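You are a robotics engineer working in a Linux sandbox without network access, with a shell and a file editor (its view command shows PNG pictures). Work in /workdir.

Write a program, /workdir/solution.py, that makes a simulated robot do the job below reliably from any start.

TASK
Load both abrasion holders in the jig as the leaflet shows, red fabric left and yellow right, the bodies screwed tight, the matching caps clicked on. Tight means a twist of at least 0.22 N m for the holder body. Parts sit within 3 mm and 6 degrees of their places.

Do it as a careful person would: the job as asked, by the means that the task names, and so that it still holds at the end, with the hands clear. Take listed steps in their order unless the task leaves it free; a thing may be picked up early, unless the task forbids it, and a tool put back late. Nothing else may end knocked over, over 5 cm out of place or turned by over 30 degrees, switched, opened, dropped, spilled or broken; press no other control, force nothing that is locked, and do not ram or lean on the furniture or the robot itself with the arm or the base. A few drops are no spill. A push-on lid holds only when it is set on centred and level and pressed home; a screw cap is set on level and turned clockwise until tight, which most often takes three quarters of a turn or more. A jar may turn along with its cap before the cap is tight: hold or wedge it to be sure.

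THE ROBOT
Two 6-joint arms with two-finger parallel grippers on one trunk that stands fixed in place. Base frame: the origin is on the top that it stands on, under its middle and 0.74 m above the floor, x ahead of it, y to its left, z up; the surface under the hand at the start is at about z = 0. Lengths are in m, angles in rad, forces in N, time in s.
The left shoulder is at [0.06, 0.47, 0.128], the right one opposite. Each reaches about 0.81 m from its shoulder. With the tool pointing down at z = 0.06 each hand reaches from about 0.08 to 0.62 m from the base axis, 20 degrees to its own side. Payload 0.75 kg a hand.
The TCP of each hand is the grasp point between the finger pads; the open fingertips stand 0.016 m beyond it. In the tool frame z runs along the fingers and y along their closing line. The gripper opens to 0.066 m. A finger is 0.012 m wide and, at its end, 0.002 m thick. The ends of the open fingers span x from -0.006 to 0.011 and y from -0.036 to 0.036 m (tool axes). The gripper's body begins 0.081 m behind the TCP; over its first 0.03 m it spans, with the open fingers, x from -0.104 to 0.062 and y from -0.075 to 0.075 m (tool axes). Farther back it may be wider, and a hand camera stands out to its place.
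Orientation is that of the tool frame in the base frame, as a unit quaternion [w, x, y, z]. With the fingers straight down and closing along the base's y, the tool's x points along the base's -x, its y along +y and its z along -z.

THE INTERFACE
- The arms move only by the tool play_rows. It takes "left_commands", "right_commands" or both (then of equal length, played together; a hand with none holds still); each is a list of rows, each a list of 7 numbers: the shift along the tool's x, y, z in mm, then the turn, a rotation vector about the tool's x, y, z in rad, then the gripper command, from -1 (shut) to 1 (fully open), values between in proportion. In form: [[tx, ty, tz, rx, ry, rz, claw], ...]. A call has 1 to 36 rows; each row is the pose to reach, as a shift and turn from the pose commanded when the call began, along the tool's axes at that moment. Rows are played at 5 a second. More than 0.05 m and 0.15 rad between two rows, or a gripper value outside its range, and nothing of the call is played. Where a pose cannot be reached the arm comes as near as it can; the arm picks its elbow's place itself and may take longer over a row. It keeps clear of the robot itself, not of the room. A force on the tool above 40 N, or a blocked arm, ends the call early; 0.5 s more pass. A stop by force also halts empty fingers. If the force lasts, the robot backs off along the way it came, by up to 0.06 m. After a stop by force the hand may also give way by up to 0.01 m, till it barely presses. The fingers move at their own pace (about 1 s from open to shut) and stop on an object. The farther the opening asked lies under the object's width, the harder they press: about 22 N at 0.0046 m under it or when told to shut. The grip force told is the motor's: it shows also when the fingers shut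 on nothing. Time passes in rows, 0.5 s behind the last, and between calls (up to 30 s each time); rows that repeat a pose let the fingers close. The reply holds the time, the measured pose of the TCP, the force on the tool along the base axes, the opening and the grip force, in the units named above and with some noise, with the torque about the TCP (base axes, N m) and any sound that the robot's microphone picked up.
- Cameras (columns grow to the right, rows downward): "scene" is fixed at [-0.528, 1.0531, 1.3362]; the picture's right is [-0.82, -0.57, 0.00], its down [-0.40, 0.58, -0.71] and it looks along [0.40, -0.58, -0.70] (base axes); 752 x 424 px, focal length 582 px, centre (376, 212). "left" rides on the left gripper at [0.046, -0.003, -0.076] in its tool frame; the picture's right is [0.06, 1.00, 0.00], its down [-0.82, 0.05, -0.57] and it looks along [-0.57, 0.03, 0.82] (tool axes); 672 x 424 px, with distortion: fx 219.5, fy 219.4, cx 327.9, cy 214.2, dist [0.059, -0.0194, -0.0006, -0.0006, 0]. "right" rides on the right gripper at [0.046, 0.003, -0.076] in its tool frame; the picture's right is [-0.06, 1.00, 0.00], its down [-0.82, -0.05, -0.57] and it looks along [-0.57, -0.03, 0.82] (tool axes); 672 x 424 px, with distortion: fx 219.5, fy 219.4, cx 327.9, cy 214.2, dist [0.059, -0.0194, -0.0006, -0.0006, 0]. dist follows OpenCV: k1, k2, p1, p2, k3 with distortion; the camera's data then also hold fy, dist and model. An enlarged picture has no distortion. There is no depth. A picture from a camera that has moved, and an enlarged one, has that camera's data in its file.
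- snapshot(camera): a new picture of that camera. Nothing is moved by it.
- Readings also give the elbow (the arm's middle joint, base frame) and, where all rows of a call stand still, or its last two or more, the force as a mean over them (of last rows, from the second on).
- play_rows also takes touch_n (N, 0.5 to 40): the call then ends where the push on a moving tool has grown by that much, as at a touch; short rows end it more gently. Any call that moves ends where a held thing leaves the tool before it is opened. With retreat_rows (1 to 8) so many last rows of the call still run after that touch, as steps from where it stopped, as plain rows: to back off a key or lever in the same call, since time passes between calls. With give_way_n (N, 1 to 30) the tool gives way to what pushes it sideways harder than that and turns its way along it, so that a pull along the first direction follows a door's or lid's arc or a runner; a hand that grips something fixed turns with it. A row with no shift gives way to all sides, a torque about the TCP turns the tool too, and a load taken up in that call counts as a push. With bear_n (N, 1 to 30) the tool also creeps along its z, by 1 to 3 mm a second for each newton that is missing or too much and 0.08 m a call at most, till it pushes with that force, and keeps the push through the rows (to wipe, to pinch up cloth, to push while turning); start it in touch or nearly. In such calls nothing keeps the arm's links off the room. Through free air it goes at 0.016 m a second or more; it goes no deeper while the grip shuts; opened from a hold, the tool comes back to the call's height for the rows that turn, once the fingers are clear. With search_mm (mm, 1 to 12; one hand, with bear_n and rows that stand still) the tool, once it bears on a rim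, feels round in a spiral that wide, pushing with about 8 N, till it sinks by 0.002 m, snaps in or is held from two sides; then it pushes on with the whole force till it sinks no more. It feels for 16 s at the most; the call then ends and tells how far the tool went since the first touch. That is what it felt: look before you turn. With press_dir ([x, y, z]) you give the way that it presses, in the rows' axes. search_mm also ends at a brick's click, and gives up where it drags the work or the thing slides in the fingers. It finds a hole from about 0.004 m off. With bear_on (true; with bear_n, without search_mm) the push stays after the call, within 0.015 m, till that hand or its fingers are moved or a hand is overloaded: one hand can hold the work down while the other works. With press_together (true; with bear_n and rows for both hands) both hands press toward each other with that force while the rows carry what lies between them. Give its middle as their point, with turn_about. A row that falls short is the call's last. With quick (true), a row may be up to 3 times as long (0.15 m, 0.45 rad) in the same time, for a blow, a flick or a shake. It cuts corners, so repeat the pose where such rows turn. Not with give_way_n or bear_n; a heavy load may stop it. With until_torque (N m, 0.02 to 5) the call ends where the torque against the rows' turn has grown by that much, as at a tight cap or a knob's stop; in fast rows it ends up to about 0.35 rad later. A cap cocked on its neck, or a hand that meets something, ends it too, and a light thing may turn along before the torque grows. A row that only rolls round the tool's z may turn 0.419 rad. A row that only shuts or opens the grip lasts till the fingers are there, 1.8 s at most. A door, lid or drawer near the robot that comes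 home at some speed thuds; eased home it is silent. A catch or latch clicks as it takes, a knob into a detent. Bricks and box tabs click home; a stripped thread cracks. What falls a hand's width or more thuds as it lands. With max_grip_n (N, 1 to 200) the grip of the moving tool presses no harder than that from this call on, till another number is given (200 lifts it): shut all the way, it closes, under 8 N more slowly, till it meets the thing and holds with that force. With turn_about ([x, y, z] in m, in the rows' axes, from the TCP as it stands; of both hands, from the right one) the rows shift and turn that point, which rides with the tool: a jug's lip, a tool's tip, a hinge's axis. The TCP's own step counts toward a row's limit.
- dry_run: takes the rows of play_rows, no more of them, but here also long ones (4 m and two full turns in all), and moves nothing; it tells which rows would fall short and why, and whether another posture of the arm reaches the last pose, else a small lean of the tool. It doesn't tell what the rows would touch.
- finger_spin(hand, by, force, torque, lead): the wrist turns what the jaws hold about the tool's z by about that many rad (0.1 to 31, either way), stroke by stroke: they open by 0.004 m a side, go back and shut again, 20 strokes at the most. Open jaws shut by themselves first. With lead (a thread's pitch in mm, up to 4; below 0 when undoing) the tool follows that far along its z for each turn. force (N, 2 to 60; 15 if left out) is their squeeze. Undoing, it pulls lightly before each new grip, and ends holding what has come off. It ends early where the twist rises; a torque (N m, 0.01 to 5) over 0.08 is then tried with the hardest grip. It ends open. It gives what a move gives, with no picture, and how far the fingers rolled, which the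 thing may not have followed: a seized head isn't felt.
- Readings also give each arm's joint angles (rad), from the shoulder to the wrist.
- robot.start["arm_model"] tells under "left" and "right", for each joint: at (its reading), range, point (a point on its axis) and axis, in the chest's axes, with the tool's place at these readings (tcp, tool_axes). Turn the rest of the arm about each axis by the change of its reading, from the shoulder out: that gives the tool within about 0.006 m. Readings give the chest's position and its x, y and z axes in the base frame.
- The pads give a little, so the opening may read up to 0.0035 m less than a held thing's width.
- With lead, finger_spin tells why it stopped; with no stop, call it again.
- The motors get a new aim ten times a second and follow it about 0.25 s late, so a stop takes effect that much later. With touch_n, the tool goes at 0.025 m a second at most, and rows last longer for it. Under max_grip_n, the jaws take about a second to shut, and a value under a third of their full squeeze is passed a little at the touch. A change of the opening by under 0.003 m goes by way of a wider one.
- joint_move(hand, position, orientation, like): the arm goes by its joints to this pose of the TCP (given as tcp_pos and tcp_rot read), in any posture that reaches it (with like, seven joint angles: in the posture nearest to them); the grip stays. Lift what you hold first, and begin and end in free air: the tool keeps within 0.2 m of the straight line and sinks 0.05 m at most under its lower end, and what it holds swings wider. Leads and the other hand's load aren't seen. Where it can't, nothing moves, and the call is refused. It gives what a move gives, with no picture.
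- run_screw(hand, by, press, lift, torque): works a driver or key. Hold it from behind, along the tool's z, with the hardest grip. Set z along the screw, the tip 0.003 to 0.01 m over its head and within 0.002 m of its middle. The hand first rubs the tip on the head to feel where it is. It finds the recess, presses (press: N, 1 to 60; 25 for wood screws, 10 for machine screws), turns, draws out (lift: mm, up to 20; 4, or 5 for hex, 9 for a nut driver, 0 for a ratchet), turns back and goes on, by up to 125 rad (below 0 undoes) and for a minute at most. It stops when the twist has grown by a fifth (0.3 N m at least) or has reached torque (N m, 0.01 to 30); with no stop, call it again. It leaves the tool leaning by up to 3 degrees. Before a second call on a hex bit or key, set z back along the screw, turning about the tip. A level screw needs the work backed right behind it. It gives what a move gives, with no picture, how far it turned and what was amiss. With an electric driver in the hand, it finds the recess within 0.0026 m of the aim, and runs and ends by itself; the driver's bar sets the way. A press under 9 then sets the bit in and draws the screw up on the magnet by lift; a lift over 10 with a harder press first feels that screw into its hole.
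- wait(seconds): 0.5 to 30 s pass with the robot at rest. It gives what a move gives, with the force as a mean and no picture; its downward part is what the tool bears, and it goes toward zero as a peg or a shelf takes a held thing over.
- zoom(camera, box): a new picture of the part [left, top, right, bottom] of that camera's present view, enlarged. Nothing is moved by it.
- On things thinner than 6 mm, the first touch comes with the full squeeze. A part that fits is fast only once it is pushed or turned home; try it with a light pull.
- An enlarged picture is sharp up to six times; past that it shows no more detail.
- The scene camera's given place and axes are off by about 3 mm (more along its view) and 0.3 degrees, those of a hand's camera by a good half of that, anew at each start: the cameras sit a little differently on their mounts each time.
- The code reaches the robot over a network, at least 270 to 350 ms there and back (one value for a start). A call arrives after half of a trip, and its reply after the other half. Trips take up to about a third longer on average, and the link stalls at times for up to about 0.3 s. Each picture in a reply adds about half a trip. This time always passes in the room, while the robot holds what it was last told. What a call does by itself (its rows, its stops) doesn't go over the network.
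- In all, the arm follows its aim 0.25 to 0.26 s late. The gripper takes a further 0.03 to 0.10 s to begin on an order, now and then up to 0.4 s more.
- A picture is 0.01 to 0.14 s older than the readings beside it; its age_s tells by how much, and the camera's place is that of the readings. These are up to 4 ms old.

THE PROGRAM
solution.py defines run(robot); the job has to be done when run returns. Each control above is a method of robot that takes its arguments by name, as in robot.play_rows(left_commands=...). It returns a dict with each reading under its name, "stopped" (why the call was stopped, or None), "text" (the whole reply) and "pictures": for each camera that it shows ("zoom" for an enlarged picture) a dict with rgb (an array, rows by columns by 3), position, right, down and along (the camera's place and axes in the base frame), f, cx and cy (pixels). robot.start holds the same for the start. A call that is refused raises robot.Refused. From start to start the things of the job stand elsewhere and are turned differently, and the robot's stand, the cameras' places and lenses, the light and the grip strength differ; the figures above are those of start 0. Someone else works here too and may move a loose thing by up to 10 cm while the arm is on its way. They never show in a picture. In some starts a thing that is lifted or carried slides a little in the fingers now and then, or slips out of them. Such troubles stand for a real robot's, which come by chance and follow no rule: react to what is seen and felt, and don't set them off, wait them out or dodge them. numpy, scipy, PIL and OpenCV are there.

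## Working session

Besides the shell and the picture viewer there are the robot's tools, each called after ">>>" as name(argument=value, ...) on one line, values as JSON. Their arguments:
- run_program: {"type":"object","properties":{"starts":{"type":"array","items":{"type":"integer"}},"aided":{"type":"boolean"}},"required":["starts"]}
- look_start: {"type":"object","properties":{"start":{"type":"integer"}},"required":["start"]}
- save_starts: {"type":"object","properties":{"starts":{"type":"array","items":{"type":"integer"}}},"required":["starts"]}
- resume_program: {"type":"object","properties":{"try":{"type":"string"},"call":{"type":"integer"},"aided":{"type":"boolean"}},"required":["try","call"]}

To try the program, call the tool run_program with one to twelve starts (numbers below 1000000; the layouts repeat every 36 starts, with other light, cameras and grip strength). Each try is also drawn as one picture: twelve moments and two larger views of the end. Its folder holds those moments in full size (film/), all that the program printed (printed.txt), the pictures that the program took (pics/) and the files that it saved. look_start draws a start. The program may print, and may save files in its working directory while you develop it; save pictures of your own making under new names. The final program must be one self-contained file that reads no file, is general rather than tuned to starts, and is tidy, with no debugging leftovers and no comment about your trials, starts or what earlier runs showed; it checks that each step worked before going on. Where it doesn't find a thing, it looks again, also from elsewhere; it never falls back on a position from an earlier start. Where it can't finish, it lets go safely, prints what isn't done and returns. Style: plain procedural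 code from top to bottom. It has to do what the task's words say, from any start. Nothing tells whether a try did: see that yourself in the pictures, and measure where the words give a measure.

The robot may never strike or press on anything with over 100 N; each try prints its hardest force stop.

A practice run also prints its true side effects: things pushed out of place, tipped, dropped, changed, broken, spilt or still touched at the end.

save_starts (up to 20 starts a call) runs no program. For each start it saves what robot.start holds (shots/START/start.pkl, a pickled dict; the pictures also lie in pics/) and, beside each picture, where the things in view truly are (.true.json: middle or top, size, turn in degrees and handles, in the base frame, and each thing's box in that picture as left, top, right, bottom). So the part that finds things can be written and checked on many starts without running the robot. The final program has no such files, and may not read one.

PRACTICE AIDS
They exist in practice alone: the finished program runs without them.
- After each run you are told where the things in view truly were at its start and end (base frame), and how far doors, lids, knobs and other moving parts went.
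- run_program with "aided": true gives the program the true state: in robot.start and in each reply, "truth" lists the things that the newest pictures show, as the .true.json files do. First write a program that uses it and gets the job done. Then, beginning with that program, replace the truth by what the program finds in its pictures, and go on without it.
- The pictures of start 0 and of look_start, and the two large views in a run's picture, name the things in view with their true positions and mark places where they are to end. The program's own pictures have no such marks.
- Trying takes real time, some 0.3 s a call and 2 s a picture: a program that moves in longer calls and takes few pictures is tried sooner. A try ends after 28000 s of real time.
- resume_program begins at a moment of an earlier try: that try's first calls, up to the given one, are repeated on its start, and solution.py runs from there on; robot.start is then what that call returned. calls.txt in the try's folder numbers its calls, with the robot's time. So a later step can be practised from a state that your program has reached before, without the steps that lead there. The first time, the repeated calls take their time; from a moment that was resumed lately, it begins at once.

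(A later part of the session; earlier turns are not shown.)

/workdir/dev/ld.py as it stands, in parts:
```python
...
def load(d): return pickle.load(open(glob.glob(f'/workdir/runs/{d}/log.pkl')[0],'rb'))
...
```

```bash
cd /workdir/dev; sed -n 421,801p p3b.py
```

```text
        set_down(job, hand, takers, posts(job))
    raise Trouble(f"the {part.name} does not get to a hand that can set it in")


def line_up(job, hand, foot, yaw):
    """Bring the held part to rest with its foot there, checked in pictures. Returns the tool's heading."""
    for attempt in range(4):
        look_at_jig(job, hand)
        if not measure_load(hand) or not is_fit_to_set_in(hand.held):
            raise Trouble(f"the {hand.load.name} does not sit in the fingers as it should")
        p, R = tool_for(hand.held, foot, yaw)
        yaw, miss = heading(R), np.linalg.norm((load_pose(hand).p - foot)[:2])
        if attempt and miss < 0.0007 + 0.0003 * attempt and np.linalg.norm(turn_vector(pose(hand)[1] @ R.T)) < 0.035:
            break
        settle(hand, p, R, 0.0007, 4, point=hand.held.p)
    note('   lined up', attempt, (load_pose(hand).p - foot) * 1000)  #dbg
    return yaw


def press_to(hand, foot, yaw):
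    """Lower the held part gently until its foot is there. Returns whether it got there."""
    for beyond in (0.0025, 0.005):
        move(hand, *tool_for(hand.held, foot - UP * beyond, yaw), 0.006)
        note('   pressed', (load_pose(hand).p - foot) * 1000, np.array(hand.reply[hand.name + '_force']), hand.heard)  #dbg
        if load_pose(hand).p[2] < foot[2] + 0.002:
            return True
    return False


def feel_for_hole(hand, force):
    """Let the held part, which bears on a rim, feel round for its hole."""
    down = -forward(hand, hand.command)[1][2]
    play(hand, [hand.command] * 3, bear_n=force, search_mm=4, press_dir=down.tolist())
    hand.aim, hand.command, hand.lifting, hand.adrift = hand.q.copy(), hand.q - hand.lag, False, True


def click_on(hand, axis, yaw):
    """Press the held cap down, harder and harder, until it is heard to snap on. Returns whether it did."""
    for beyond in (0.005, 0.008, 0.011, 0.014):
        if "snap" not in hand.heard:
            move(hand, *tool_for(hand.held, np.r_[axis, SEATS["cap"][0] - beyond], yaw), 0.006)
            note('   pressed on', beyond * 1000, (load_pose(hand).p - np.r_[axis, 0.12]) * 1000, np.array(hand.reply[hand.name + '_force']), hand.heard)  #dbg
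    if "snap" not in hand.heard:
        feel_for_hole(hand, 16)
    return "snap" in hand.heard


def lower_in(hand, axis, yaw):
    """Lower the lined-up part to its seat; a disc only to the nut's collar. Returns whether it got there."""
    kind = hand.held.kind
    seat, entry = SEATS[kind]
    if kind in DISCS:
        tips = ((TIP_CORNERS - hand.held.p) @ pose(hand)[1][2]).min()
        settle(hand, *tool_for(hand.held, np.r_[axis, COLLAR + 0.001 - min(tips, 0)], yaw), 0.0005, point=hand.held.p)
        note('   over the nut', (load_pose(hand).p - np.r_[axis, COLLAR]) * 1000)  #dbg
        return True
    if kind == "body":
        settle(hand, *tool_for(hand.held, np.r_[axis, seat + 0.005], yaw), 0.0007, 4, point=hand.held.p)
    first = seat if entry - seat < 0.008 or kind == "body" else entry - 0.005
    if not press_to(hand, np.r_[axis, first], yaw):
        feel_for_hole(hand, 7)
        axis = load_pose(hand).p[:2]
    elif first == seat:
        return True
    seated = "snap" in hand.heard or press_to(hand, np.r_[axis, seat], yaw)
    if kind == "cap":
        return click_on(hand, axis, yaw)
    return seated or kind in UPPER and load_pose(hand).p[2] < entry - 0.011


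def set_in(job, hand, holder, yaw):
    """Set the held part into its holder and let go of it once it is seated."""
    entry = SEATS[hand.held.kind][1]
    note('set in', hand.name, hand.load.name, holder.side, 'yaw', yaw, upright_lean(hand.held), 't', hand.robot.t)  #dbg
    travel(job, hand, *tool_for(hand.held, np.r_[holder.axis, entry + 0.016], yaw))
    for _ in range(3):
        yaw = line_up(job, hand, np.r_[holder.axis, entry + 0.004], yaw)
        if lower_in(hand, holder.axis, yaw):
            check_grip(hand, hand.held.kind)
            return let_go(hand, "unchecked")
        move(hand, *tool_for(hand.held, np.r_[load_pose(hand).p[:2], entry + 0.016], yaw), 0.008)
        anchor(hand)
        hand.glimpses = []
    raise Trouble(f"the {hand.load.name} does not go in")


def hover_over(job, holder, part, aside=0.0):
    """Bring an empty hand over a part in the holder, looking from the usual side or aside from it. Returns the hand."""
    hold = usual_hold("foam" if part.kind in DISCS else part.kind)
    plans = [plan_seating(hand, holder, hold, posts(job, part), aside) for hand in job.hands]
    plan = max(filter(None, plans), key=lambda plan: plan.merit + 0.01 * (plan.hand is job.working), default=None)
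    if plan is None:
        raise Trouble("the jig is out of reach")
    plan.hand.opening = OPEN
    travel(job, plan.hand, np.r_[plan.p[:2], min(hover_level(part) + 0.004, ceiling(plan.hand, plan.p))], plan.R)
    look_at_jig(job, plan.hand)
    return plan.hand


def press_on(hand, path, depth=0.0035):
    """Lead the closed fingertips through these points, bearing on what is there. Returns how far above the last they stay."""
    R = downward(heading(aimed_pose(hand)[1]))
    path = [point - R @ [0.0045, 0, TIP] for point in path]
    set_opening(hand, 0.0)
    settle(hand, path[0] + UP * 0.008, R, 0.002, 3)
    for p in path:
        move(hand, p - UP * depth, R, 0.005)
    above = pose(hand)[0][2] - path[-1][2]
    rise(hand, max(path[0][2] + 0.016, CRUISE + TIP))
    note('   felt', above * 1000, hand.heard)  #dbg
    return above


def roll(hand, by, step, **options):
    """Turn the tool clockwise, as seen from above, by its last joint alone. Returns why it was stopped, or None."""
    change, count = np.r_[np.zeros(5), -by * hand.side], int(np.ceil(abs(by) / step)) or 1
    hand.aim = hand.aim + change
    commands = [hand.command + change * (i + 1) / count for i in range(count)]
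    return play(hand, commands + commands[-1:], **options)


def screw_down(hand, holder):
    """Screw the body down, stroke by stroke. Returns whether it got tight."""
    grip, twists = np.r_[holder.axis, 0.025 + TIP], [0.0]
    hand.opening, first_roll = OPEN, hand.side * hand.aim[5]
    move(hand, grip + UP * 0.03, downward(heading(aimed_pose(hand)[1])), 0.012)
    turned = 0.0  #dbg
    for _ in range(9):
        roll(hand, hand.side * hand.aim[5] - 2.5, 0.14)
        R = downward(heading(aimed_pose(hand)[1]))
        settle(hand, grip, R, 0.0008, 4)
        set_opening(hand, 0.0)
        check_grip(hand, "body")
        move(hand, grip - UP * 0.002, R)
        begun, steps = hand.q[5], []  #dbg
        twists.append(0.0)
        if roll(hand, 4.8, 0.14, until_torque=0.15):
            steps.append(hand.torque)  #dbg
            for _ in range(18):
                if twists[-1] < TIGHT:
                    roll(hand, 0.02, 0.02)
                    twists[-1] = max(twists[-1], hand.torque)
                    steps.append(hand.torque)  #dbg
        turned += abs(begun - hand.q[5]); note('   stroke', turned, hand.torque, np.array(steps), (pose(hand)[0] - grip) * 1000)  #dbg
        set_opening(hand, OPEN)
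        # A weak grip slips before the full twist; then two strokes have to come near it.
        tight = twists[-1] >= TIGHT or sorted(twists)[-2] > 0.7 * TIGHT
        if tight:
            break
    rise(hand, 0.075 + TIP)
    roll(hand, hand.side * hand.aim[5] - first_roll, 0.14)
    anchor(hand)
    return tight


def press_disc(hand, holder, disc):
    """Press a disc down in the nut. Returns whether it feels as low as it should.

    One that lies on the collar is drawn in first. One that has caught is stroked toward the side that feels high.
    """
    middle = np.r_[holder.axis, SEATS[disc.kind][0] + height(disc.kind)]
    lying = disc.p + disc.R[:, 2] * height(disc.kind)
    drawn = [lying, np.r_[holder.axis, lying[2]]] if np.linalg.norm((lying - middle)[:2]) > 0.006 else []
    above = press_on(hand, drawn + [middle])
    ways = np.c_[hexagon(0.007)[::2], np.zeros(3)]
    for aside in (0, 1.0, -1.0):
        if above < 0.002:
            break
        heights = np.array([press_on(hand, [middle + way]) for way in ways])
        if heights.max() > 0.002:
            uphill = turn(UP * aside) @ unit(heights @ ways)
            note('   stroke disc', heights * 1000, uphill, [(t['centre'], t['tilt']) for t in getattr(hand.robot, 'truth', []) if disc.name in t['name']], holder.axis * 1000)  #dbg
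            rim = np.r_[holder.axis, COLLAR + 0.002]
            press_on(hand, [middle + UP * above, rim + uphill * 0.012, rim + uphill * 0.02])
        above = press_on(hand, [middle])
    return abs(above) < 0.002


def secure(hand, holder, part):
    """Press a disc down, screw a body tight or click a cap on. Returns whether the part feels right."""
    kind = part.kind
    level = (BODY_TIGHT if kind == "body" else SEATS[kind][0]) + height(kind)
    if kind in DISCS:
        return press_disc(hand, holder, part)
    if kind == "body":
        if not screw_down(hand, holder):
            return False
        return abs(press_on(hand, [np.r_[holder.axis, level] + aimed_pose(hand)[1][:, 0] * [0.006, 0.006, 0]])) < 0.0025
    if kind == "cap" and "snap" not in hand.heard:
        press_on(hand, [np.r_[holder.axis, level]], 0.012)
    return kind != "cap" or "snap" in hand.heard


def shows_colour(view, disc):
    """Whether the face of a disc shows in its colour where it is thought to lie."""
    prepare(view)
    face = disc.p + np.c_[np.r_[hexagon(0.004), hexagon(0.01)], np.full(12, height(disc.kind))]
    share = sample(view.colours[colour_of(disc)], project(view, face)[None]).mean()
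    note('   colour', view.index, disc.name, share, {c: round(float(sample(m, project(view, face)[None]).mean()), 2) for c, m in view.colours.items()})  #dbg
    return share > 0.5


def shows_in_place(job, hand, holder, part):
    """Check in a picture that the part sits in its place, and learn where exactly the next one has to go."""
    if hand.opening < 0.02:
        set_opening(hand, OPEN)
    view = look_at_jig(job, hand)
    expected = placed(part.kind, np.r_[holder.axis, BODY_TIGHT if part.kind == "body" else SEATS[part.kind][0]])
    note('   truth', [(t['name'], ((t['centre'][:2] - job.jig[:2]) * 1000).round(1).tolist(), t['foot_top_z'], t['tilt']) for t in getattr(hand.robot, 'truth', []) if np.hypot(*(np.array(t['centre'][:2]) - holder.axis)) < 0.035 and abs(t['foot_top_z'][0] - expected.p[2]) < 0.012 and part.name.split()[-1] in t['name']])  #dbg
    if part.kind in DISCS:
        part.p, part.R = expected.p, expected.R
        return shows_colour(view, part)
    seen = fit_part([view], expected, np.array([0.001, 0.001, 0, 0, 0, 0.02]), 0.002, holder.parts, floor=0.0123)
    note('   inspect', view.index, part.name, seen.support, seen.x * 1000)  #dbg
    if seen.support < 0.45 or np.linalg.norm(seen.p - expected.p) > 0.002:
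        return False
    part.p, part.R = seen.p, seen.R
    if part.kind in ("nut", "body"):
        holder.axis = seen.p[:2]
    if part.kind in ("spindle", "weight"):
        spindle = part if part.kind == "spindle" else holder.parts[-1]
        view = look_closely(hand, spindle.p + UP * 0.085, 0.015)
        others = [other for other in (*holder.parts, part) if other is not spindle]
        seen = fit_part([view], spindle, np.array([0.002, 0.002, 0, 0, 0, 0]), 0.003, others, floor=0.11)
        note('   spindle top', view.index, seen.support, seen.x * 1000)  #dbg
        if seen.support > 0.4:
            holder.axis = seen.p[:2]
    return True


def is_at_seat(job, holder, part):
    """Whether a part that was searched for lies in its place; a disc, whether it can be pressed into it."""
    off, above = np.linalg.norm(part.p[:2] - holder.axis), part.p[2] - SEATS[part.kind][0]
    if part.kind in DISCS:
        return off < (0.014 if part.kind == "foam" and job.wary else 0.008) and above < 0.015
    return off < 0.002 and above < 0.0025 and tilt(part) < 0.1


def install(job, holder, name):
    """Put the next part into the holder and make sure that it is in."""
    candidates = [part for part in job.parts if part.name == name and part.place != "jig"]
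    if not candidates:
        raise Trouble(f"no {name} was found")
    part = max(candidates, key=lambda part: (part.place in ("unchecked", "loose"), part.p[1] * holder.side))
    if part.place == "unchecked" or part.place == "loose" and is_at_seat(job, holder, part):
        part.place = "unchecked"
        hand = hover_over(job, holder, part)
    else:
        hand, yaw = fetch(job, holder, part)
        set_in(job, hand, holder, yaw)
        part.p, part.R = np.r_[holder.axis, SEATS[part.kind][0]], np.eye(3)
        if abs(leaning(pose(hand)[1])) > 0.2:
            hand = hover_over(job, holder, part)
    if not (secure(hand, holder, part) and (shows_in_place(job, hand, holder, part) or any(
            shows_in_place(job, hover_over(job, holder, part, aside), holder, part) for aside in (1.0, -1.0)))):
        part.place = "lost"
        raise Trouble(f"the {name} does not sit as it should")
    part.place = "jig"
    holder.parts.append(part)
    for hand in job.hands:
        hand.heard = ""


def clear_the_jig(job):
    """Move aside any weight or cap that the gripper would not get at once the spindles stand in the holders."""
    towers = [[*holder.axis, r, up] for holder in job.holders for r, up in ((0.011, 0.136), (0.028, 0.116))]
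    for part in [part for part in job.parts if part.place == "mat"]:
        later = np.r_[posts(job, part), towers]
        plans = [plan_grip(hand, part, later) for hand in job.hands]
        if any(plans) and all(plan.room < 0.002 for plan in filter(None, plans)):
            set_down(job, pick(job, part, job.hands), job.hands, later)


# ---------------------------------------------------------------- the job

def sink(job, hand):
    """Lower the hand where it is, until it or what it holds is about to touch."""
    (p, R), obstacles = aimed_pose(hand), posts(job)
    while hand.load and min(clearance(obstacles, p, R, hand.opening, hand.held),
                            corners(in_world(hand.held, p, R))[:, 2].min()) > 0.003:
        p = p - UP * 0.002
    move(hand, p, R, 0.008)


def make_safe(job):
    """After a mishap: put what is still held on the mat, or open the fingers and rise."""
    hand, job.wary = job.working, False
    if hand is None:
        return
    hand.opening = 0.0 if hand.load else hand.opening
    set_opening(hand, hand.opening)
    if hand.load and hand.width > 0.5 * GRIPS[hand.load.kind].width:
        try:
            return set_down(job, hand, [hand], posts(job))
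        except Trouble:
            sink(job, hand)
    if hand.load:
        at = load_pose(hand)
        hand.load.p, hand.load.R, hand.load.place, hand.load = at.p * [1, 1, 0], at.R, "lost", None
    if hand.width > 0.002:
        set_opening(hand, min(max(hand.opening, hand.width + 0.012), OPEN))
    rise(hand, pose(hand)[0][2] + 0.04)


def persist(job, step, *arguments):
    """Do a step; if it goes wrong, find out how things lie now and try again."""
    failure = None
    for attempt in range(8):
        try:
            if failure:
                make_safe(job)
                lost = [part for part in job.parts if part.place == "lost"]
                found = all(find_again(job, part) for part in lost)
                if not found or not lost and (isinstance(failure, Moved) or attempt % 2 == 0):
                    survey(job)
            job.wary = attempt < 3
            return step(job, *arguments)
        except (Trouble, job.hands[0].robot.Refused) as trouble:
            note('!! trouble', trouble)  #dbg
            failure = trouble
    raise failure


def new_job(robot):
    job = SimpleNamespace(hands=[new_hand(robot, name) for name in ("left", "right")], jig=None, leaflet=None,
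                          parts=[], holders=[], working=None, wary=True, failed_headings=[])
    for side, colour in ((1, "red"), (-1, "yellow")):
        names = ["nut", colour + " fabric", "foam", "insert", "body", "spindle", "weight", colour + " cap"]
        job.holders.append(SimpleNamespace(side=side, colour=colour, names=names, parts=[], axis=None))
    return job


def get_ready(job):
    for hand in job.hands:
        anchor(hand)
        move(hand, np.array([0.27, 0.42 * hand.side, 0.2]), downward(0), 0.04)
    find_jig(job)
    for holder in job.holders:
        holder.axis = job.jig[:2] + [0, POCKET * holder.side]
    views = []
    for hand in sorted(job.hands, key=lambda hand: hand is not job.working):
        views += calibrate(job, hand)
    survey(job, views)


def finish(job):
    """Leave nothing in the fingers and take the hands away from the work."""
    hand = job.working
    try:
        if hand is not None and len(job.holders[-1].parts) < len(job.holders[-1].names):
            make_safe(job)
        if hand is not None:
            park(job, hand)
    except (Trouble, hand.robot.Refused) as trouble:
        print("The hand could not be taken away:", trouble)


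def run(robot):
    robot = Counting(robot)  #dbg
    job = new_job(robot)
    if RESUME: job = restore(robot, RESUME)  #dbg
    try:
        if not RESUME:  #dbg-if
            get_ready(job)
        for step, name in enumerate(job.holders[0].names):
            if step > STOP: break  #dbg
            if name == "spindle":
                persist(job, clear_the_jig)
            for holder in job.holders:
                if len(holder.parts) > step: continue  #dbg
                checkpoint(job, holder.names[step])  #dbg
                persist(job, install, holder, holder.names[step])
    except (Trouble, robot.Refused) as trouble:
        print("Stopped:", trouble)
    except Exception as e: import traceback; print('CRASH', [l.strip() for l in traceback.format_exc().split('\n') if 'File' in l][-2:], repr(e)[:200]); dump(robot); return  #dbg
    finish(job)
    for holder in job.holders:
        missing = holder.names[len(holder.parts):]
        if missing:
            print(f"Not done in the {holder.colour} holder:", ", ".join(missing))
    print('t', robot.t, 'cpu', int(time.process_time()), 'MB', __import__('resource').getrusage(0).ru_maxrss // 1000, [len(h.parts) for h in job.holders], [t.replace('trouble ', '')[3:50] for t in TEXT if t.startswith('!!') and 'dropped' not in t][:8]); dump(robot)  #dbg
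```

```bash
cd /workdir/dev; cat dbg.py; cat build.py; cat n.sh; grep -n -B8 -A25 "hand was stopped" ../runs/027_start86/notes.txt | cut -c1-260
```

```text
import copy, os  #dbg
class Counting:  #dbg
    def __init__(s, r, n=0): s.r, s.n, s.start, s.Refused, s.t = r, n, r.start, r.Refused, 0  #dbg
    def __getattr__(s, k):  #dbg
        def f(**a):  #dbg
            s.n += 1; r = getattr(s.r, k)(**a); s.t = r.get('t', s.t); s.last = r  #dbg
            if 'truth' in r and r['truth']: s.truth = r['truth']  #dbg
            return r  #dbg
        return f  #dbg
def checkpoint(job, label):  #dbg
    robot = job.hands[0].robot; note('== checkpoint', robot.n, label, 't', robot.t)  #dbg
    for h in job.hands: h.robot = None; h.glimpses = []  #dbg
    pickle.dump(job, open(f'ck{robot.n}.pkl', 'wb')); dump(robot, False)  #dbg
    for h in job.hands: h.robot = robot  #dbg
def restore(robot, path):  #dbg
    job = pickle.load(open(path, 'rb')); robot.n = int(path.split('ck')[-1][:-4])  #dbg
    for h in job.hands: h.robot = robot  #dbg
    return job  #dbg
def maybe_drop(job, hand, aims):  #dbg
    if not DROP or not hand.load: return  #dbg
    if not hasattr(job, 'rng'):  #dbg
        job.rng = np.random.default_rng(int(abs(job.jig[0] + job.jig[1]) * 1e6) + int(abs(hand.calibration[0]) * 1e6) + DROP[0])  #dbg
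        job.drops = list(job.rng.choice(DROP[2:], DROP[1], replace=False))  #dbg
    if hand.load.kind in job.drops and job.rng.random() < 0.7:  #dbg
        job.drops.remove(hand.load.kind); k = int(job.rng.integers(1, len(aims) + 1))  #dbg
        drive(hand, aims[:k]); hand.opening = min(hand.width + 0.008, OPEN); play(hand, commands_for(hand, aims[k:k + 3] or aims[-1:]) * 1); play(hand, [hand.command] * 2)  #dbg
        note('!! DROP', hand.load.name, load_pose(hand).p * 1000); set_opening(hand, 0.0); raise Trouble('dropped')  #dbg
"""build.py [final] [RESUME=path] [STOP=n]"""
import sys,re
src=''.join(open('/workdir/dev/'+f).read() for f in('p1.py','dbg.py','p2a.py','p2b.py','p2c.py','p2d.py','p3a.py','p3b.py'))
opt=dict(a.split('=') for a in sys.argv[1:] if '=' in a)
if 'final' in sys.argv:
    out=[]; dedent=None
    for l in src.split('\n'):
        ind=len(l)-len(l.lstrip())
        if dedent is not None and l.strip():
            if ind>dedent: l=l[4:]
            else: dedent=None
        if l.endswith('#dbg-if'): dedent=ind; continue
        if not l.endswith('#dbg'): out.append(l)
    src='\n'.join(out)
else:
    src+=f"RESUME = {opt.get('RESUME')!r}\nSTOP = {opt.get('STOP',9)}\nDROP = {opt.get('DROP','None')}\nOFFSET = {opt.get('OFFSET',0)}\n"
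open(opt.get('OUT','/workdir/solution.py'),'w').write(src); compile(src,'s','exec'); print(len(src.split('\n')),'lines')
#!/bin/bash
# n.sh RUN pattern before after
grep -v "stops so far: [0-9]*\(, the hardest at [0-9]* N\)\?'\]\|settle\|jig fit\|trim\|disc \|   cal" /workdir/runs/$1/notes.txt | grep -m${5:-1} -B$3 -A$4 "$2" | cut -c1-${W:-210}
383-== checkpoint 389 body t 851.5
384-pick right body [ 216.97 -425.21    0.35] yaw 0.35 -0.0 room 9.39 t 851.5
385-   settle 0 [-0.98 -0.01  1.04] [ -1.36 -18.25   6.59   2.59  -1.22   3.86] [ 2.67  9.42 -1.93 -0.11  3.31  3.22]
386-   seen 388 body 0.71 [-1.92 -0.87  0.21] [0. 0. 1.]
387-   settle 0 [-0.57 -0.47  0.3 ] [-3.23 -8.37  3.65  1.   -0.38 -1.95] [1.99 0.29 1.37 1.19 2.69 5.15]
388-   settle 0 [ 0.45  0.11 -0.69] [-2.29  2.49  1.37  2.25 -6.32 -7.28] [ 0.38 -3.89  3.19  1.69  2.51  4.17]
389-   lower [ 0.72 -0.    0.39]
390-   reply 393 871.3 ['stopped in row 2 (right hand): the force on the tool passed its limit at 40 N (the readings are from after the stop); the commanded pose is now the measured one']
391:!! trouble the right hand was stopped
392-   anchor 877.3 [ 0.96 -0.97 -0.51 -0.3  -0.43  1.08] [-1.34  4.4   9.94 -1.16 -1.27  0.82] ['stops so far: 1, the hardest at 40 N']
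393-   tight route -15.0
394-   spot [397, 399] body [ 214.49 -423.61   20.77] [-0.01  0.03  1.  ] score 0.8 0.75 [0.77 0.84] 0.94 0
395-   spot [397, 399] body [ 213.17 -422.62   23.22] [-0.09  0.15  0.99] score 0.67 0.64 [0.6  0.78] 0.94 1
396-   spot [397, 399] body [ 213.05 -423.67   21.57] [-0.16  0.01  0.99] score 0.64 0.63 [0.6  0.73] 0.91 2
397-   tight route -15.0
398-   spot [403, 406] body [ 214.45 -423.7    21.25] [0.   0.01 1.  ] score 0.76 0.58 [0.74 0.88] 0.99 0
399-   spot [403, 406] body [ 214.12 -422.33   23.67] [-0.09  0.14  0.99] score 0.39 0.41 [0.41 0.49] 0.92 1
400-   spot [403, 406] body [ 213.85 -424.63   24.17] [-0.1  -0.15  0.98] score 0.34 0.33 [0.35 0.46] 0.9 2
401-found body mat [ 214.37 -423.8    20.5 ] [0. 0. 1.] [([0.213, -0.432, 0.021], 0)]
402-pick right body [ 214.37 -423.8     0.  ] yaw 0.35 -0.0 room 7.8 t 916.1
403-   settle 0 [ 1.22 -0.02  0.44] [ 1.11  4.68 -4.39 -2.99  0.3  -2.9 ] [ 0.38 -3.89  3.19  1.69  2.51  4.17]
404-   seen 409 body 0.69 [-0.15  0.22  0.47] [0. 0. 1.]
405-   settle 0 [0.28 0.21 0.58] [ 3.51 -2.91 -0.54 -2.34  0.22  4.18] [ 0.93 -1.55  1.    0.19  2.65  2.72]
406-   settle 0 [ 0.14 -0.1   0.58] [-0.53 -0.88 -2.   -0.39  3.86 -2.25] [ 2.69 -3.01  0.73 -0.98  2.76  4.81]
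407-   lower [-0.09 -0.17  0.76]
408-   gripped body 49.9 33.3 [ 0.28 -0.37  0.61]
409-set in right body -1 yaw 0.87 0.0 t 944.4
410-   settle 0 [-0.21 -0.3  -3.33] [ 0.29  9.47 -2.73 -0.38  3.43 -0.66] [ 2.69 -3.01  0.73 -0.98  2.76  4.81]
411-   jig fit 416 [ 0.09  0.33 -0.1 ] [-0.1   0.04 -0.03] 122 0.88 0.11
412-   trim [ 0.04  0.15 -0.19]
413-   held 419 body 0.79 0.79 [0.19 0.58 0.44] 0.01
414-   settle 0 [-0.56 -0.   -1.37] [-1.44  2.49  1.1   5.61 -1.59 -1.8 ] [ 2.83  1.72 -0.64 -1.17  4.48  4.48]
415-   settle 1 [ 0.49  0.22 -0.78] [-0.55  1.56  0.37 -0.53 -3.13  0.96] [ 2.11  2.97 -0.09  1.64  3.69  3.59]
416-   jig fit 422 [0.3  0.1  0.07] [-0.08  0.04 -0.05] 121 0.88 0.17
```

```bash
cd /workdir/dev; python - <<'E'
import pickle, numpy as np
np.set_printoptions(suppress=True, linewidth=200, precision=3)
from types import SimpleNamespace
L=pickle.load(open('../runs/027_start86/log.pkl','rb'))['log']
for i in list(range(386,396))+list(range(407,418)):
    e=L[i]
    if e['kind']=='move':
        r=e['r']; h=e['h']
        print(i,r['t'],np.array(r[h+'_tcp_pos']),r[h+'_force'],r[h+'_torque'],r[h+'_grip_width'],r[h+'_grip_force'], e['q'])
E
grep -c . ../runs/027_start86/calls.txt; sed -n 388,398p ../runs/027_start86/calls.txt | cut -c1-200
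```

```text
386 857.5 [0.271 0.416 0.17 ] [0.3, -1.2, -6.1] [0.01, -0.25, 0.0] 0.0662 0.1 [ 0.283 -0.445  2.201 -0.036  1.395 -0.088]
387 861.9 [ 0.218 -0.436  0.073] [-0.3, 0.0, 4.4] [-0.01, 0.19, -0.07] 0.0658 0.1 [ 0.29  -0.573  2.633 -0.076  1.039 -0.032]
389 865.5 [ 0.217 -0.438  0.068] [-1.3, -0.2, 4.2] [-0.01, 0.2, -0.05] 0.0658 0.0 [ 0.286 -0.563  2.644 -0.078  1.025 -0.04 ]
390 868.5 [ 0.217 -0.435  0.028] [-0.8, -0.4, 4.5] [-0.04, 0.22, 0.0] 0.0658 0.0 [ 0.287 -0.432  2.723 -0.076  0.818 -0.045]
391 870.0 [ 0.218 -0.435  0.023] [-0.3, -0.6, 4.3] [-0.02, 0.22, -0.08] 0.0658 0.1 [ 0.285 -0.414  2.733 -0.076  0.788 -0.047]
392 871.3 [ 0.218 -0.435  0.024] [1.4, -1.9, 6.8] [0.33, 0.03, 0.01] 0.0502 33.2 [ 0.287 -0.414  2.733 -0.079  0.787 -0.043]
393 872.5 [ 0.218 -0.435  0.024] [-0.7, 0.2, 4.9] [0.0, 0.2, 0.06] 0.0502 33.0 [ 0.289 -0.414  2.732 -0.082  0.787 -0.041]
394 874.0 [ 0.218 -0.435  0.024] [1.2, -0.3, 1.4] [-0.09, 0.14, 0.06] 0.0623 0.1 [ 0.287 -0.414  2.733 -0.082  0.787 -0.044]
395 876.1 [ 0.217 -0.438  0.064] [2.6, -1.2, -5.9] [0.13, -0.14, -0.03] 0.0623 0.2 [ 0.284 -0.556  2.657 -0.082  0.999 -0.048]
408 932.8 [ 0.218 -0.435  0.072] [0.2, 1.3, 4.0] [-0.09, 0.17, -0.02] 0.0659 0.0 [ 0.306 -0.559  2.628 -0.082  1.043 -0.025]
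410 936.1 [ 0.217 -0.434  0.068] [0.2, 0.6, 4.8] [-0.06, 0.18, -0.01] 0.0659 0.1 [ 0.31  -0.558  2.64  -0.081  1.026 -0.017]
411 939.0 [ 0.216 -0.433  0.03 ] [0.2, 1.9, 4.5] [-0.09, 0.17, -0.02] 0.0659 0.0 [ 0.306 -0.436  2.72  -0.079  0.828 -0.023]
412 940.7 [ 0.216 -0.432  0.024] [-0.2, 0.5, 5.2] [-0.06, 0.17, -0.05] 0.0659 0.0 [ 0.306 -0.416  2.733 -0.079  0.793 -0.023]
413 942.3 [ 0.217 -0.432  0.024] [1.4, 0.6, 14.2] [0.17, 0.43, -0.01] 0.0499 33.3 [ 0.308 -0.417  2.734 -0.083  0.789 -0.018]
414 944.4 [ 0.212 -0.434  0.045] [2.0, -0.4, -7.0] [0.11, -0.18, 0.02] 0.0499 32.8 [ 0.308 -0.507  2.699 -0.078  0.923 -0.021]
415 950.5 [ 0.262 -0.08   0.07 ] [0.1, 2.4, 2.7] [-0.15, 0.1, -0.02] 0.0499 32.7 [ 1.127  0.352  1.631 -0.079  1.136  0.275]
645
388 851.5 s play_rows
389 851.8 s snapshot
390 857.5 s play_rows
391 861.9 s play_rows
392 862.3 s snapshot
393 865.5 s play_rows
394 868.5 s play_rows
395 870.0 s play_rows
396 871.3 s play_rows
397 872.5 s play_rows
398 874.0 s play_rows
```

```bash
cd /workdir/runs; grep -H "stopped in row" 019*/notes.txt 02*/notes.txt | grep -v "torque\|twist" | cut -c1-230 | head -20; echo; grep -h "^!! " 019*/notes.txt 021*/notes.txt 022*/notes.txt 027*/notes.txt | sort | uniq -c | sort -rn | head -30
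```

```text
019_start11/notes.txt:   reply 160 426.2 ['stops so far: 1', "stopped in row 11 (right hand): the arm was blocked (arm near the robot's body); the commanded pose is now the measured one"]
019_start11/notes.txt:!! trouble the right arm was stopped (stopped in row 11 (right hand): the arm was blocked (arm near the robot's body); the commanded pose is now the measured one)
019_start11/notes.txt:   reply 182 481.4 ['stops so far: 2', "stopped in row 8 (right hand): the arm was blocked (arm near the robot's body); the commanded pose is now the measured one"]
019_start11/notes.txt:!! trouble the right arm was stopped (stopped in row 8 (right hand): the arm was blocked (arm near the robot's body); the commanded pose is now the measured one)
019_start4/notes.txt:   reply 256 564.7 ['stops so far: 1, the hardest at 40 N', 'stopped in row 1 (right hand): the force on the tool passed its limit at 40 N (the readings are from after the stop); the commanded pose is now the 
019_start4/notes.txt:   reply 283 621.0 ['stops so far: 2, the hardest at 40 N', 'stopped in row 1 (right hand): the force on the tool passed its limit at 40 N (the readings are from after the stop); the commanded pose is now the 
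019_start4/notes.txt:   reply 328 722.6 ['stops so far: 3, the hardest at 44 N', 'stopped in row 3 (right hand): the force on the tool passed its limit at 44 N (the readings are from after the stop); the commanded pose is now the 
019_start4/notes.txt:!! trouble the right arm was stopped (stopped in row 3 (right hand): the force on the tool passed its limit at 44 N (the readings are from after the stop); the commanded pose is now the measured one)
019_start4/notes.txt:   reply 356 792.8 ['stops so far: 4, the hardest at 53 N', 'stopped in row 3 (right hand): the force on the tool passed its limit at 53 N (the readings are from after the stop); the commanded pose is now the 
019_start4/notes.txt:!! trouble the right arm was stopped (stopped in row 3 (right hand): the force on the tool passed its limit at 53 N (the readings are from after the stop); the commanded pose is now the measured one)
019_start4/notes.txt:   reply 384 863.2 ['stops so far: 5, the hardest at 53 N', 'stopped in row 2 (right hand): the force on the tool passed its limit at 53 N (the readings are from after the stop); the commanded pose is now the 
019_start4/notes.txt:!! trouble the right arm was stopped (stopped in row 2 (right hand): the force on the tool passed its limit at 53 N (the readings are from after the stop); the commanded pose is now the measured one)
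019_start4/notes.txt:   reply 412 933.0 ['stops so far: 6, the hardest at 56 N', 'stopped in row 2 (right hand): the force on the tool passed its limit at 56 N (the readings are from after the stop); the commanded pose is now the 
019_start4/notes.txt:!! trouble the right arm was stopped (stopped in row 2 (right hand): the force on the tool passed its limit at 56 N (the readings are from after the stop); the commanded pose is now the measured one)
019_start4/notes.txt:   reply 440 1003.1 ['stops so far: 7, the hardest at 56 N', 'stopped in row 3 (right hand): the force on the tool passed its limit at 54 N (the readings are from after the stop); the commanded pose is now the
019_start4/notes.txt:!! trouble the right arm was stopped (stopped in row 3 (right hand): the force on the tool passed its limit at 54 N (the readings are from after the stop); the commanded pose is now the measured one)
019_start5/notes.txt:   reply 57 128.9 ['stopped in row 9 (left hand): the held thing left the tool; the commanded pose is now the measured one']
019_start5/notes.txt:!! trouble the left arm was stopped (stopped in row 9 (left hand): the held thing left the tool; the commanded pose is now the measured one)
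021_start43/notes.txt:   reply 51 126.9 ['stopped in row 11 (left hand): the held thing left the tool; the commanded pose is now the measured one']
021_start43/notes.txt:!! trouble the left arm was stopped (stopped in row 11 (left hand): the held thing left the tool; the commanded pose is now the measured one)

      7 !! trouble the yellow cap cannot be gripped as it lies
      6 !! trouble the right arm finds no free way
      5 !! trouble no spindle was found
      3 !! trouble the right hand was stopped
      3 !! trouble the left hand does not hold the nut
      3 !! trouble the foam is not where it was
      2 !! trouble the right arm does not come to rest where it is sent
      2 !! trouble the left arm was stopped (stopped in row 9 (left hand): the held thing left the tool; the commanded pose is now the measured one)
      2 !! trouble the insert is not where it was
      2 !! trouble the foam does not sit in the fingers as it should
      1 !! trouble the yellow cap is not where it was
      1 !! trouble the right arm was stopped (stopped in row 9 (right hand): the held thing left the tool; the commanded pose is now the measured one)
      1 !! trouble the right arm was stopped (stopped in row 8 (right hand): the arm was blocked (arm near the robot's body); the commanded pose is now the measured one)
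      1 !! trouble the right arm was stopped (stopped in row 6 (right hand): the held thing left the tool; the commanded pose is now the measured one)
      1 !! trouble the right arm was stopped (stopped in row 3 (right hand): the force on the tool passed its limit at 54 N (the readings are from after the stop); the commanded pose is now the measured one)
      1 !! trouble the right arm was stopped (stopped in row 3 (right hand): the force on the tool passed its limit at 53 N (the readings are from after the stop); the commanded pose is now the measured one)
      1 !! trouble the right arm was stopped (stopped in row 3 (right hand): the force on the tool passed its limit at 44 N (the readings are from after the stop); the commanded pose is now the measured one)
      1 !! trouble the right arm was stopped (stopped in row 20 (right hand): the held thing left the tool; the commanded pose is now the measured one)
      1 !! trouble the right arm was stopped (stopped in row 2 (right hand): the force on the tool passed its limit at 56 N (the readings are from after the stop); the commanded pose is now the measured one)
      1 !! trouble the right arm was stopped (stopped in row 2 (right hand): the force on the tool passed its limit at 53 N (the readings are from after the stop); the commanded pose is now the measured one)
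      1 !! trouble the right arm was stopped (stopped in row 11 (right hand): the arm was blocked (arm near the robot's body); the commanded pose is now the measured one)
      1 !! trouble the right arm fell short
      1 !! trouble the left arm was stopped (stopped in row 11 (left hand): the held thing left the tool; the commanded pose is now the measured one)
      1 !! trouble the body is not where it was
```

```bash
cd /workdir/dev; cat p2a.py
```

```text
# ---------------------------------------------------------------- pictures

def camera_pose(hand, q):
    p, R = true_pose(hand, q)
    return (p + R @ (hand.mount + hand.mount_shift + hand.calibration[14:17]),
            R @ turn(hand.calibration[11:14]) @ hand.mount_axes)


def look(hand, box=None):
    """A new picture of the hand's camera, or an enlarged part of it, with the camera's true pose."""
    reply = hand.robot.snapshot(camera=hand.name) if box is None else hand.robot.zoom(camera=hand.name, box=box)
    picture = reply["pictures"][hand.name if box is None else "zoom"]
    R = picture_axes(picture) @ hand.mount_axes.T
    hand.q = joints_read(hand, picture["position"] - R @ hand.mount, R, hand.q)
    view = SimpleNamespace(rgb=picture["rgb"].astype(np.float32), q=hand.q, width=hand.width, **lens(picture))
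    view.p, view.R = camera_pose(hand, view.q)
    view.tool, view.load = pose(hand), [load_pose(hand)] if hand.load else []
    LOG.append(dict(kind='pic', h=hand.name, view=dict(vars(view), rgb=cv2.imencode('.png', picture['rgb'], [cv2.IMWRITE_PNG_COMPRESSION, 1])[1]), hand={k: v for k, v in vars(hand).items() if k not in ('robot', 'views', 'reply', 'load', 'glimpses')}, t=hand.reply['t'], truth=getattr(hand.robot, 'truth', None)))  #dbg
    view.index = len(LOG) - 1  #dbg
    return view


def look_closely(hand, middle, size):
    """An enlarged picture of a ball of this radius round middle."""
    p, R = camera_pose(hand, hand.q)
    camera = SimpleNamespace(p=p, R=R, **hand.lens)
    whole = np.array(camera.size)
    part = whole * np.clip(2.6 * size * camera.focus[0] / ((middle - p) @ R[:, 2]) / whole[1], 1 / 3, 0.8)
    corner = np.clip(project(camera, middle) - part / 2, 0, whole - part)
    return look(hand, [int(v) for v in (*corner, *(corner + part))])


def project(view, points):
    local = (points - view.p) @ view.R
    depth = np.maximum(local[..., 2], 1e-3)
    x, y = local[..., 0] / depth, local[..., 1] / depth
    k1, k2, p1, p2 = view.dist[:4]
    r2 = np.minimum(x * x + y * y, 3.6)
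    radial = 1 + k1 * r2 + k2 * r2 * r2
    return view.centre + view.focus * np.stack([x * radial + 2 * p1 * x * y + p2 * (r2 + 2 * x * x),
                                                y * radial + p1 * (r2 + 2 * y * y) + 2 * p2 * x * y], -1)


def sample(image, pixels, outside=0.0):
    """Image values at a two-dimensional array of pixel places."""
    return cv2.remap(image, (pixels - 0.5).astype(np.float32), None, cv2.INTER_LINEAR,
                     borderMode=cv2.BORDER_CONSTANT, borderValue=(outside,) * 3)


def blueness(view):
    return view.rgb[..., 2] - 0.5 * (view.rgb[..., 0] + view.rgb[..., 1])


# ---------------------------------------------------------------- the jig as a calibration target

POCKET = 0.05                   # each pocket from the middle of the jig
PLATE_TOP = 0.008


def hexagon(apothem, yaw=0.0):
    angles = yaw + np.pi / 6 + np.arange(6) * np.pi / 3
    return np.c_[np.cos(angles), np.sin(angles)] * apothem / np.cos(np.pi / 6)


def rectangle(x0, x1, half_width):
    return np.array([[x0, -half_width], [x1, -half_width], [x1, half_width], [x0, half_width]])


def prism_outline(corners, low, high, eye, hollow=False, spacing=0.004):
    """Points, tangents and outward normals of a prism's outline as seen from eye."""
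    points, tangents, normals = [], [], []
    for a, b in zip(corners, np.roll(corners, -1, 0)):
        along = unit(b - a)
        normal = np.array([along[1], -along[0]]) * (-1 if hollow else 1)
        z = low if (eye[:2] - a) @ normal > 0 else high
        count = max(3, int(np.linalg.norm(b - a) / spacing))
        for s in (np.arange(count) + 0.8) / (count + 0.6):
            points.append([*(a + (b - a) * s), z])
            tangents.append([*along, 0])
            normals.append([*normal, 0])
    return np.array(points), np.array(tangents), np.array(normals)


def jig_edges(jig, eye):
    """Edges of the jig's blue: points, tangents and normals that lead out of the blue."""
    eye = eye - jig
    outlines = [prism_outline(rectangle(-0.05, 0.0397, 0.0947), 0.002, 0.0066, eye)]
    dark = [prism_outline(rectangle(-0.048, -0.0388, 0.05), PLATE_TOP, PLATE_TOP, eye)]
    for y in (POCKET, -POCKET):
        dark.append(prism_outline(hexagon(0.03035) + [0, y], PLATE_TOP, 0.0123, eye))
        dark.append(prism_outline(hexagon(0.0258) + [0, y], PLATE_TOP, 0.01115, eye, hollow=True))
    outlines += [(points, tangents, -normals) for points, tangents, normals in dark]
    points, tangents, normals = (np.concatenate(column) for column in zip(*outlines))
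    return points + jig, tangents, normals


def edge_profiles(view, image, points, tangents, normals, width):
    """Steps of the image across edges, within width pixels: pixels, normals, offsets and steps."""
    pixels = project(view, points)
    along = unit(project(view, points + tangents * 1e-4) - pixels)
    across = np.c_[along[:, 1], -along[:, 0]]
    across *= np.where(((project(view, points + normals * 1e-4) - pixels) * across).sum(1) < 0, -1, 1)[:, None]
    offsets = np.arange(-width - 1.5, width + 1.6, 0.5)
    places = pixels[:, None] + across[:, None] * offsets[None, :, None]
    values = sum(sample(image, places + along[:, None] * k) for k in (-1, 0, 1)) / 3
    return pixels, across, offsets[2:-2], values[:, :-4] - values[:, 4:]


def peaks(offsets, strength, preference=1.0):
    """Offset and height of the best peak in each row of strength."""
    inner = strength[:, 1:-1]
    is_peak = (inner >= strength[:, :-2]) & (inner >= strength[:, 2:])
    best = (np.where(is_peak, strength[:, 1:-1], 0) * preference).argmax(1) + 1
    rows = np.arange(len(best))
    before, at, after = strength[rows, best - 1], strength[rows, best], strength[rows, best + 1]
    shift = np.clip(0.25 * (before - after) / np.minimum(before - 2 * at + after, -1e-6), -0.25, 0.25)
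    return offsets[best] + shift, np.where(is_peak[rows, best - 1], at, 0)


def robust_fit(residuals, spread, start, scale, rounds=4):
    """Minimise outlier-proof residuals (pixels) under a prior of this spread about zero."""
    x = start.copy()
    steps = np.minimum(spread, 1e-3) * 0.01
    for _ in range(rounds):
        r = residuals(x)
        slope = np.stack([(residuals(x + np.eye(len(x))[i] * steps[i]) - r) / steps[i] for i in range(len(x))], 1)
        weights = 1 / (1 + (r / scale) ** 2) / max(scale, 0.6) ** 2
        information = slope.T @ (slope * weights[:, None])
        x = x - np.linalg.solve(information + np.diag(spread ** -2.0), slope.T @ (weights * r) + x / spread ** 2)
    return x, residuals(x), information


def shifted(view, x):
    return SimpleNamespace(**dict(vars(view), p=view.p + x[:3], R=turn(x[3:]) @ view.R))


def in_picture(view, pixels, border=4):
    height, width = view.rgb.shape[:2]
    return (pixels > border).all(-1) & (pixels < [width - border, height - border]).all(-1)


# Outline of a finger as its camera sees it, and three of its edges with their outward normals;
# in millimetres along the tool's axes, y counted from the pad.
FINGER_OUTLINE = np.array([[10.5, 0, 15.3], [21.5, 18.2, -38.7], [28.3, 22.7, -48.2], [26.7, 26.8, -53.4],
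                           [23.8, 26.5, -57.8], [19.9, 26, -60.1], [12, 36, -64], [-18, 40, -70],
                           [-18.4, 7.7, -66], [-31.5, 9, -52], [-1.5, 0, 15.3]])
FINGER_EDGES = np.array([[[10.52, -0.07, 15.28], [-1.48, -0.07, 15.28], [0, -1, 0]],
                         [[-1.48, -0.07, 15.28], [-17.94, 4.55, -30], [0, -1, 0]],
                         [[7.99, 3.07, 15.28], [12.7, 9.93, -5], [1, 0, 0]]])


def finger_points(view, points, side):
    p, R = view.tool
    return p + (points / 1000 + [0, view.width / 2, 0]) * [1, side, 1] @ R.T


def finger_mask(view, margin=4):
    """Where the fingers hide the view."""
    mask = np.zeros(view.rgb.shape[:2], np.float32)
    outline = np.concatenate([np.linspace(a, b, 6) for a, b in zip(FINGER_OUTLINE, np.roll(FINGER_OUTLINE, -1, 0))])
    for side in (1, -1):
        polygon = [np.clip(project(view, finger_points(view, outline, side)), -9000, 9000).astype(np.int32)]
        cv2.fillPoly(mask, polygon, 1)
        cv2.polylines(mask, polygon, True, 1, int(2 * margin * view.focus[0] / 220) + 1)
    return mask


def calibrate_mount(hand, view):
    """Find where the camera truly sits on the hand, from the edges of its open fingers."""
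    view = SimpleNamespace(**dict(vars(view), p=hand.mount, R=hand.mount_axes, tool=(np.zeros(3), np.eye(3))))
    shares = np.linspace(0.2, 0.85, 14)[:, None]
    points = np.concatenate([a + (b - a) * shares for a, b, _ in FINGER_EDGES])
    points = np.concatenate([finger_points(view, points, side) for side in (1, -1)])
    tangents, normals = (np.repeat(np.concatenate([v, v * [1, -1, 1]]), len(shares), 0)
                         for v in (unit(FINGER_EDGES[:, 1] - FINGER_EDGES[:, 0]), FINGER_EDGES[:, 2]))
    x, spread = np.zeros(6), np.array([0.003] * 3 + [1e-5] * 3)
    for width in (12, 8, 5, 3, 2):
        pixels, across, offsets, steps = edge_profiles(shifted(view, x), view.rgb.max(2), points, tangents, normals, width)
        offset, strength = peaks(offsets, -steps)
        good = strength > 15
        found = (pixels + across * offset[:, None])[good]
        x, r, _ = robust_fit(lambda x: ((project(shifted(view, x), points[good]) - found) * across[good]).sum(1),
                             spread, x, max(0.3, width / 5))
    note('   mount', hand.name, x[:3] * 1000, good.mean(), np.median(np.abs(r)))  #dbg
    if (np.abs(r) < 0.6).sum() < 0.7 * len(points):
        return False
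    hand.mount_shift = x[:3]
    return True


def fit_jig(view, jig, widths, spread, start=np.zeros(6), covered=0):
    """The camera's pose that makes the jig's edges fit, and how well that is known; None if they do not."""
    blue, hidden = blueness(view), finger_mask(view) + covered
    x = start
    for width in widths:
        moved = shifted(view, x)
        points, tangents, normals = jig_edges(jig, moved.p)
        pixels, across, offsets, steps = edge_profiles(moved, blue, points, tangents, normals, width)
        offset, strength = peaks(offsets, steps)
        free = in_picture(view, pixels) & (sample(hidden, pixels[None])[0] < 0.1)
        good = free & (strength > 0.25 * np.percentile(blue, 99.7))
        if good.sum() < 40:
            return None
        found = (pixels + across * offset[:, None])[good]
        x, r, information = robust_fit(lambda x: ((project(shifted(view, x), points[good]) - found) * across[good]).sum(1),
                                       spread, x, max(0.35, width / 5))
    share = (np.abs(r) < 0.7).sum() / free.sum()
    note('   jig fit', view.index, x[:3] * 1000, np.degrees(x[3:]), good.sum(), share, np.median(np.abs(r)))  #dbg
    if share < 0.55:
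        return None
    moved = shifted(view, x)
    return SimpleNamespace(q=view.q, p=moved.p, R=moved.R, information=information)


def rough_jig_fit(view, jig):
    """Fit the jig in a picture whose pose may be some degrees and centimetres off."""
    blue = np.clip(blueness(view) / 60, -0.3, 1) * (1 - finger_mask(view))
    inside = jig + [[x, y, PLATE_TOP] for x in np.linspace(-0.046, 0.035, 7) for y in np.linspace(-0.09, 0.09, 13)]
    around = jig + np.array([[x, y, 0] for x in (-0.058, 0.048) for y in np.linspace(-0.1, 0.1, 20)]
                            + [[x, y, 0] for y in (-0.103, 0.103) for x in np.linspace(-0.05, 0.04, 10)])

    def score(x):
        moved = shifted(view, x)
        return (sample(blue, project(moved, inside)[None]).mean()
                - np.maximum(sample(blue, project(moved, around)[None]), 0).mean())

    slides = np.arange(-0.06, 0.061, 0.01)
    x = max((np.array([a, b, 0, 0, 0, 0.0]) for a in slides for b in slides), key=score)
    for size in (2, 2, 1, 1, 1, 0.5, 0.5):
        for axis, step in enumerate((0.003, 0.003, 0.005, 0.02, 0.02, 0.02)):
            change = np.eye(6)[axis] * step * size
            if axis >= 3:
                change[:3] = np.cross(change[3:], view.p + x[:3] - jig)
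            x = max((x + change * k for k in (0, -1, 1, -2, 2)), key=score)
    return fit_jig(view, jig, (8, 8, 5, 3, 2, 2), np.array([0.05] * 3 + [0.1] * 3), x)


def recalibrate(hand):
    """Fit the arm's calibration to all its views of the jig."""
    for _ in range(4):
        matrix = np.diag(CALIBRATION_SPREAD ** -2.0)
        vector = -matrix @ hand.calibration
        for seen in hand.views:
            tcp, tool, jacobian, _ = forward(hand, seen.q + joint_errors(hand, seen.q))
            p, R = camera_pose(hand, seen.q)
            slope = np.zeros((6, len(vector)))
            slope[:3, :6] = jacobian[:3] + np.cross(jacobian[3:].T, tool @ hand.mount).T
            slope[3:, :6] = jacobian[3:]
            slope[:, 6:8] = slope[:, 1:3] * (np.array(levers(hand, seen.q)) - [0.45, 0.28])
            slope[:3, 8:11], slope[3:, 11:14], slope[:3, 14:17] = np.eye(3), tool, tool
            miss = np.r_[seen.p - p + hand.trim, turn_vector(seen.R @ R.T)]
            weight = np.linalg.inv(np.linalg.inv(seen.information) + np.diag([0.0002] * 3 + [0.001] * 3) ** 2)
            weight = weight / np.sqrt(1 + miss @ weight @ miss / 30)
            matrix += slope.T @ weight @ slope
            vector += slope.T @ weight @ miss
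        hand.calibration = hand.calibration + np.linalg.solve(matrix, vector)
    note('   cal', hand.name, hand.calibration * 1000)  #dbg


def ground_map(view, image, z, area, cell):
    """The picture drawn on the level z; rows run along x and columns along y."""
    x, y = np.meshgrid(np.arange(area[0], area[1], cell), np.arange(area[2], area[3], cell), indexing="ij")
    return sample(image, project(view, np.stack([x, y, np.full_like(x, z)], -1)))


def spot_jig(view):
    """Middle of a blue patch of the jig's size, or None."""
    area, cell = (0.05, 0.55, -0.35, 0.35), 0.003
    blue = ground_map(view, (blueness(view) > 35).astype(np.float32), PLATE_TOP, area, cell)
    score = 2 * cv2.boxFilter(blue, -1, (61, 29), normalize=False) - cv2.boxFilter(blue, -1, (81, 49), normalize=False)
    row, column = np.unravel_index(score.argmax(), score.shape)
    if score[row, column] < 0.45 * 61 * 29:
        return None
    return np.array([area[0] + row * cell + 0.005, area[2] + column * cell, 0.0])
```

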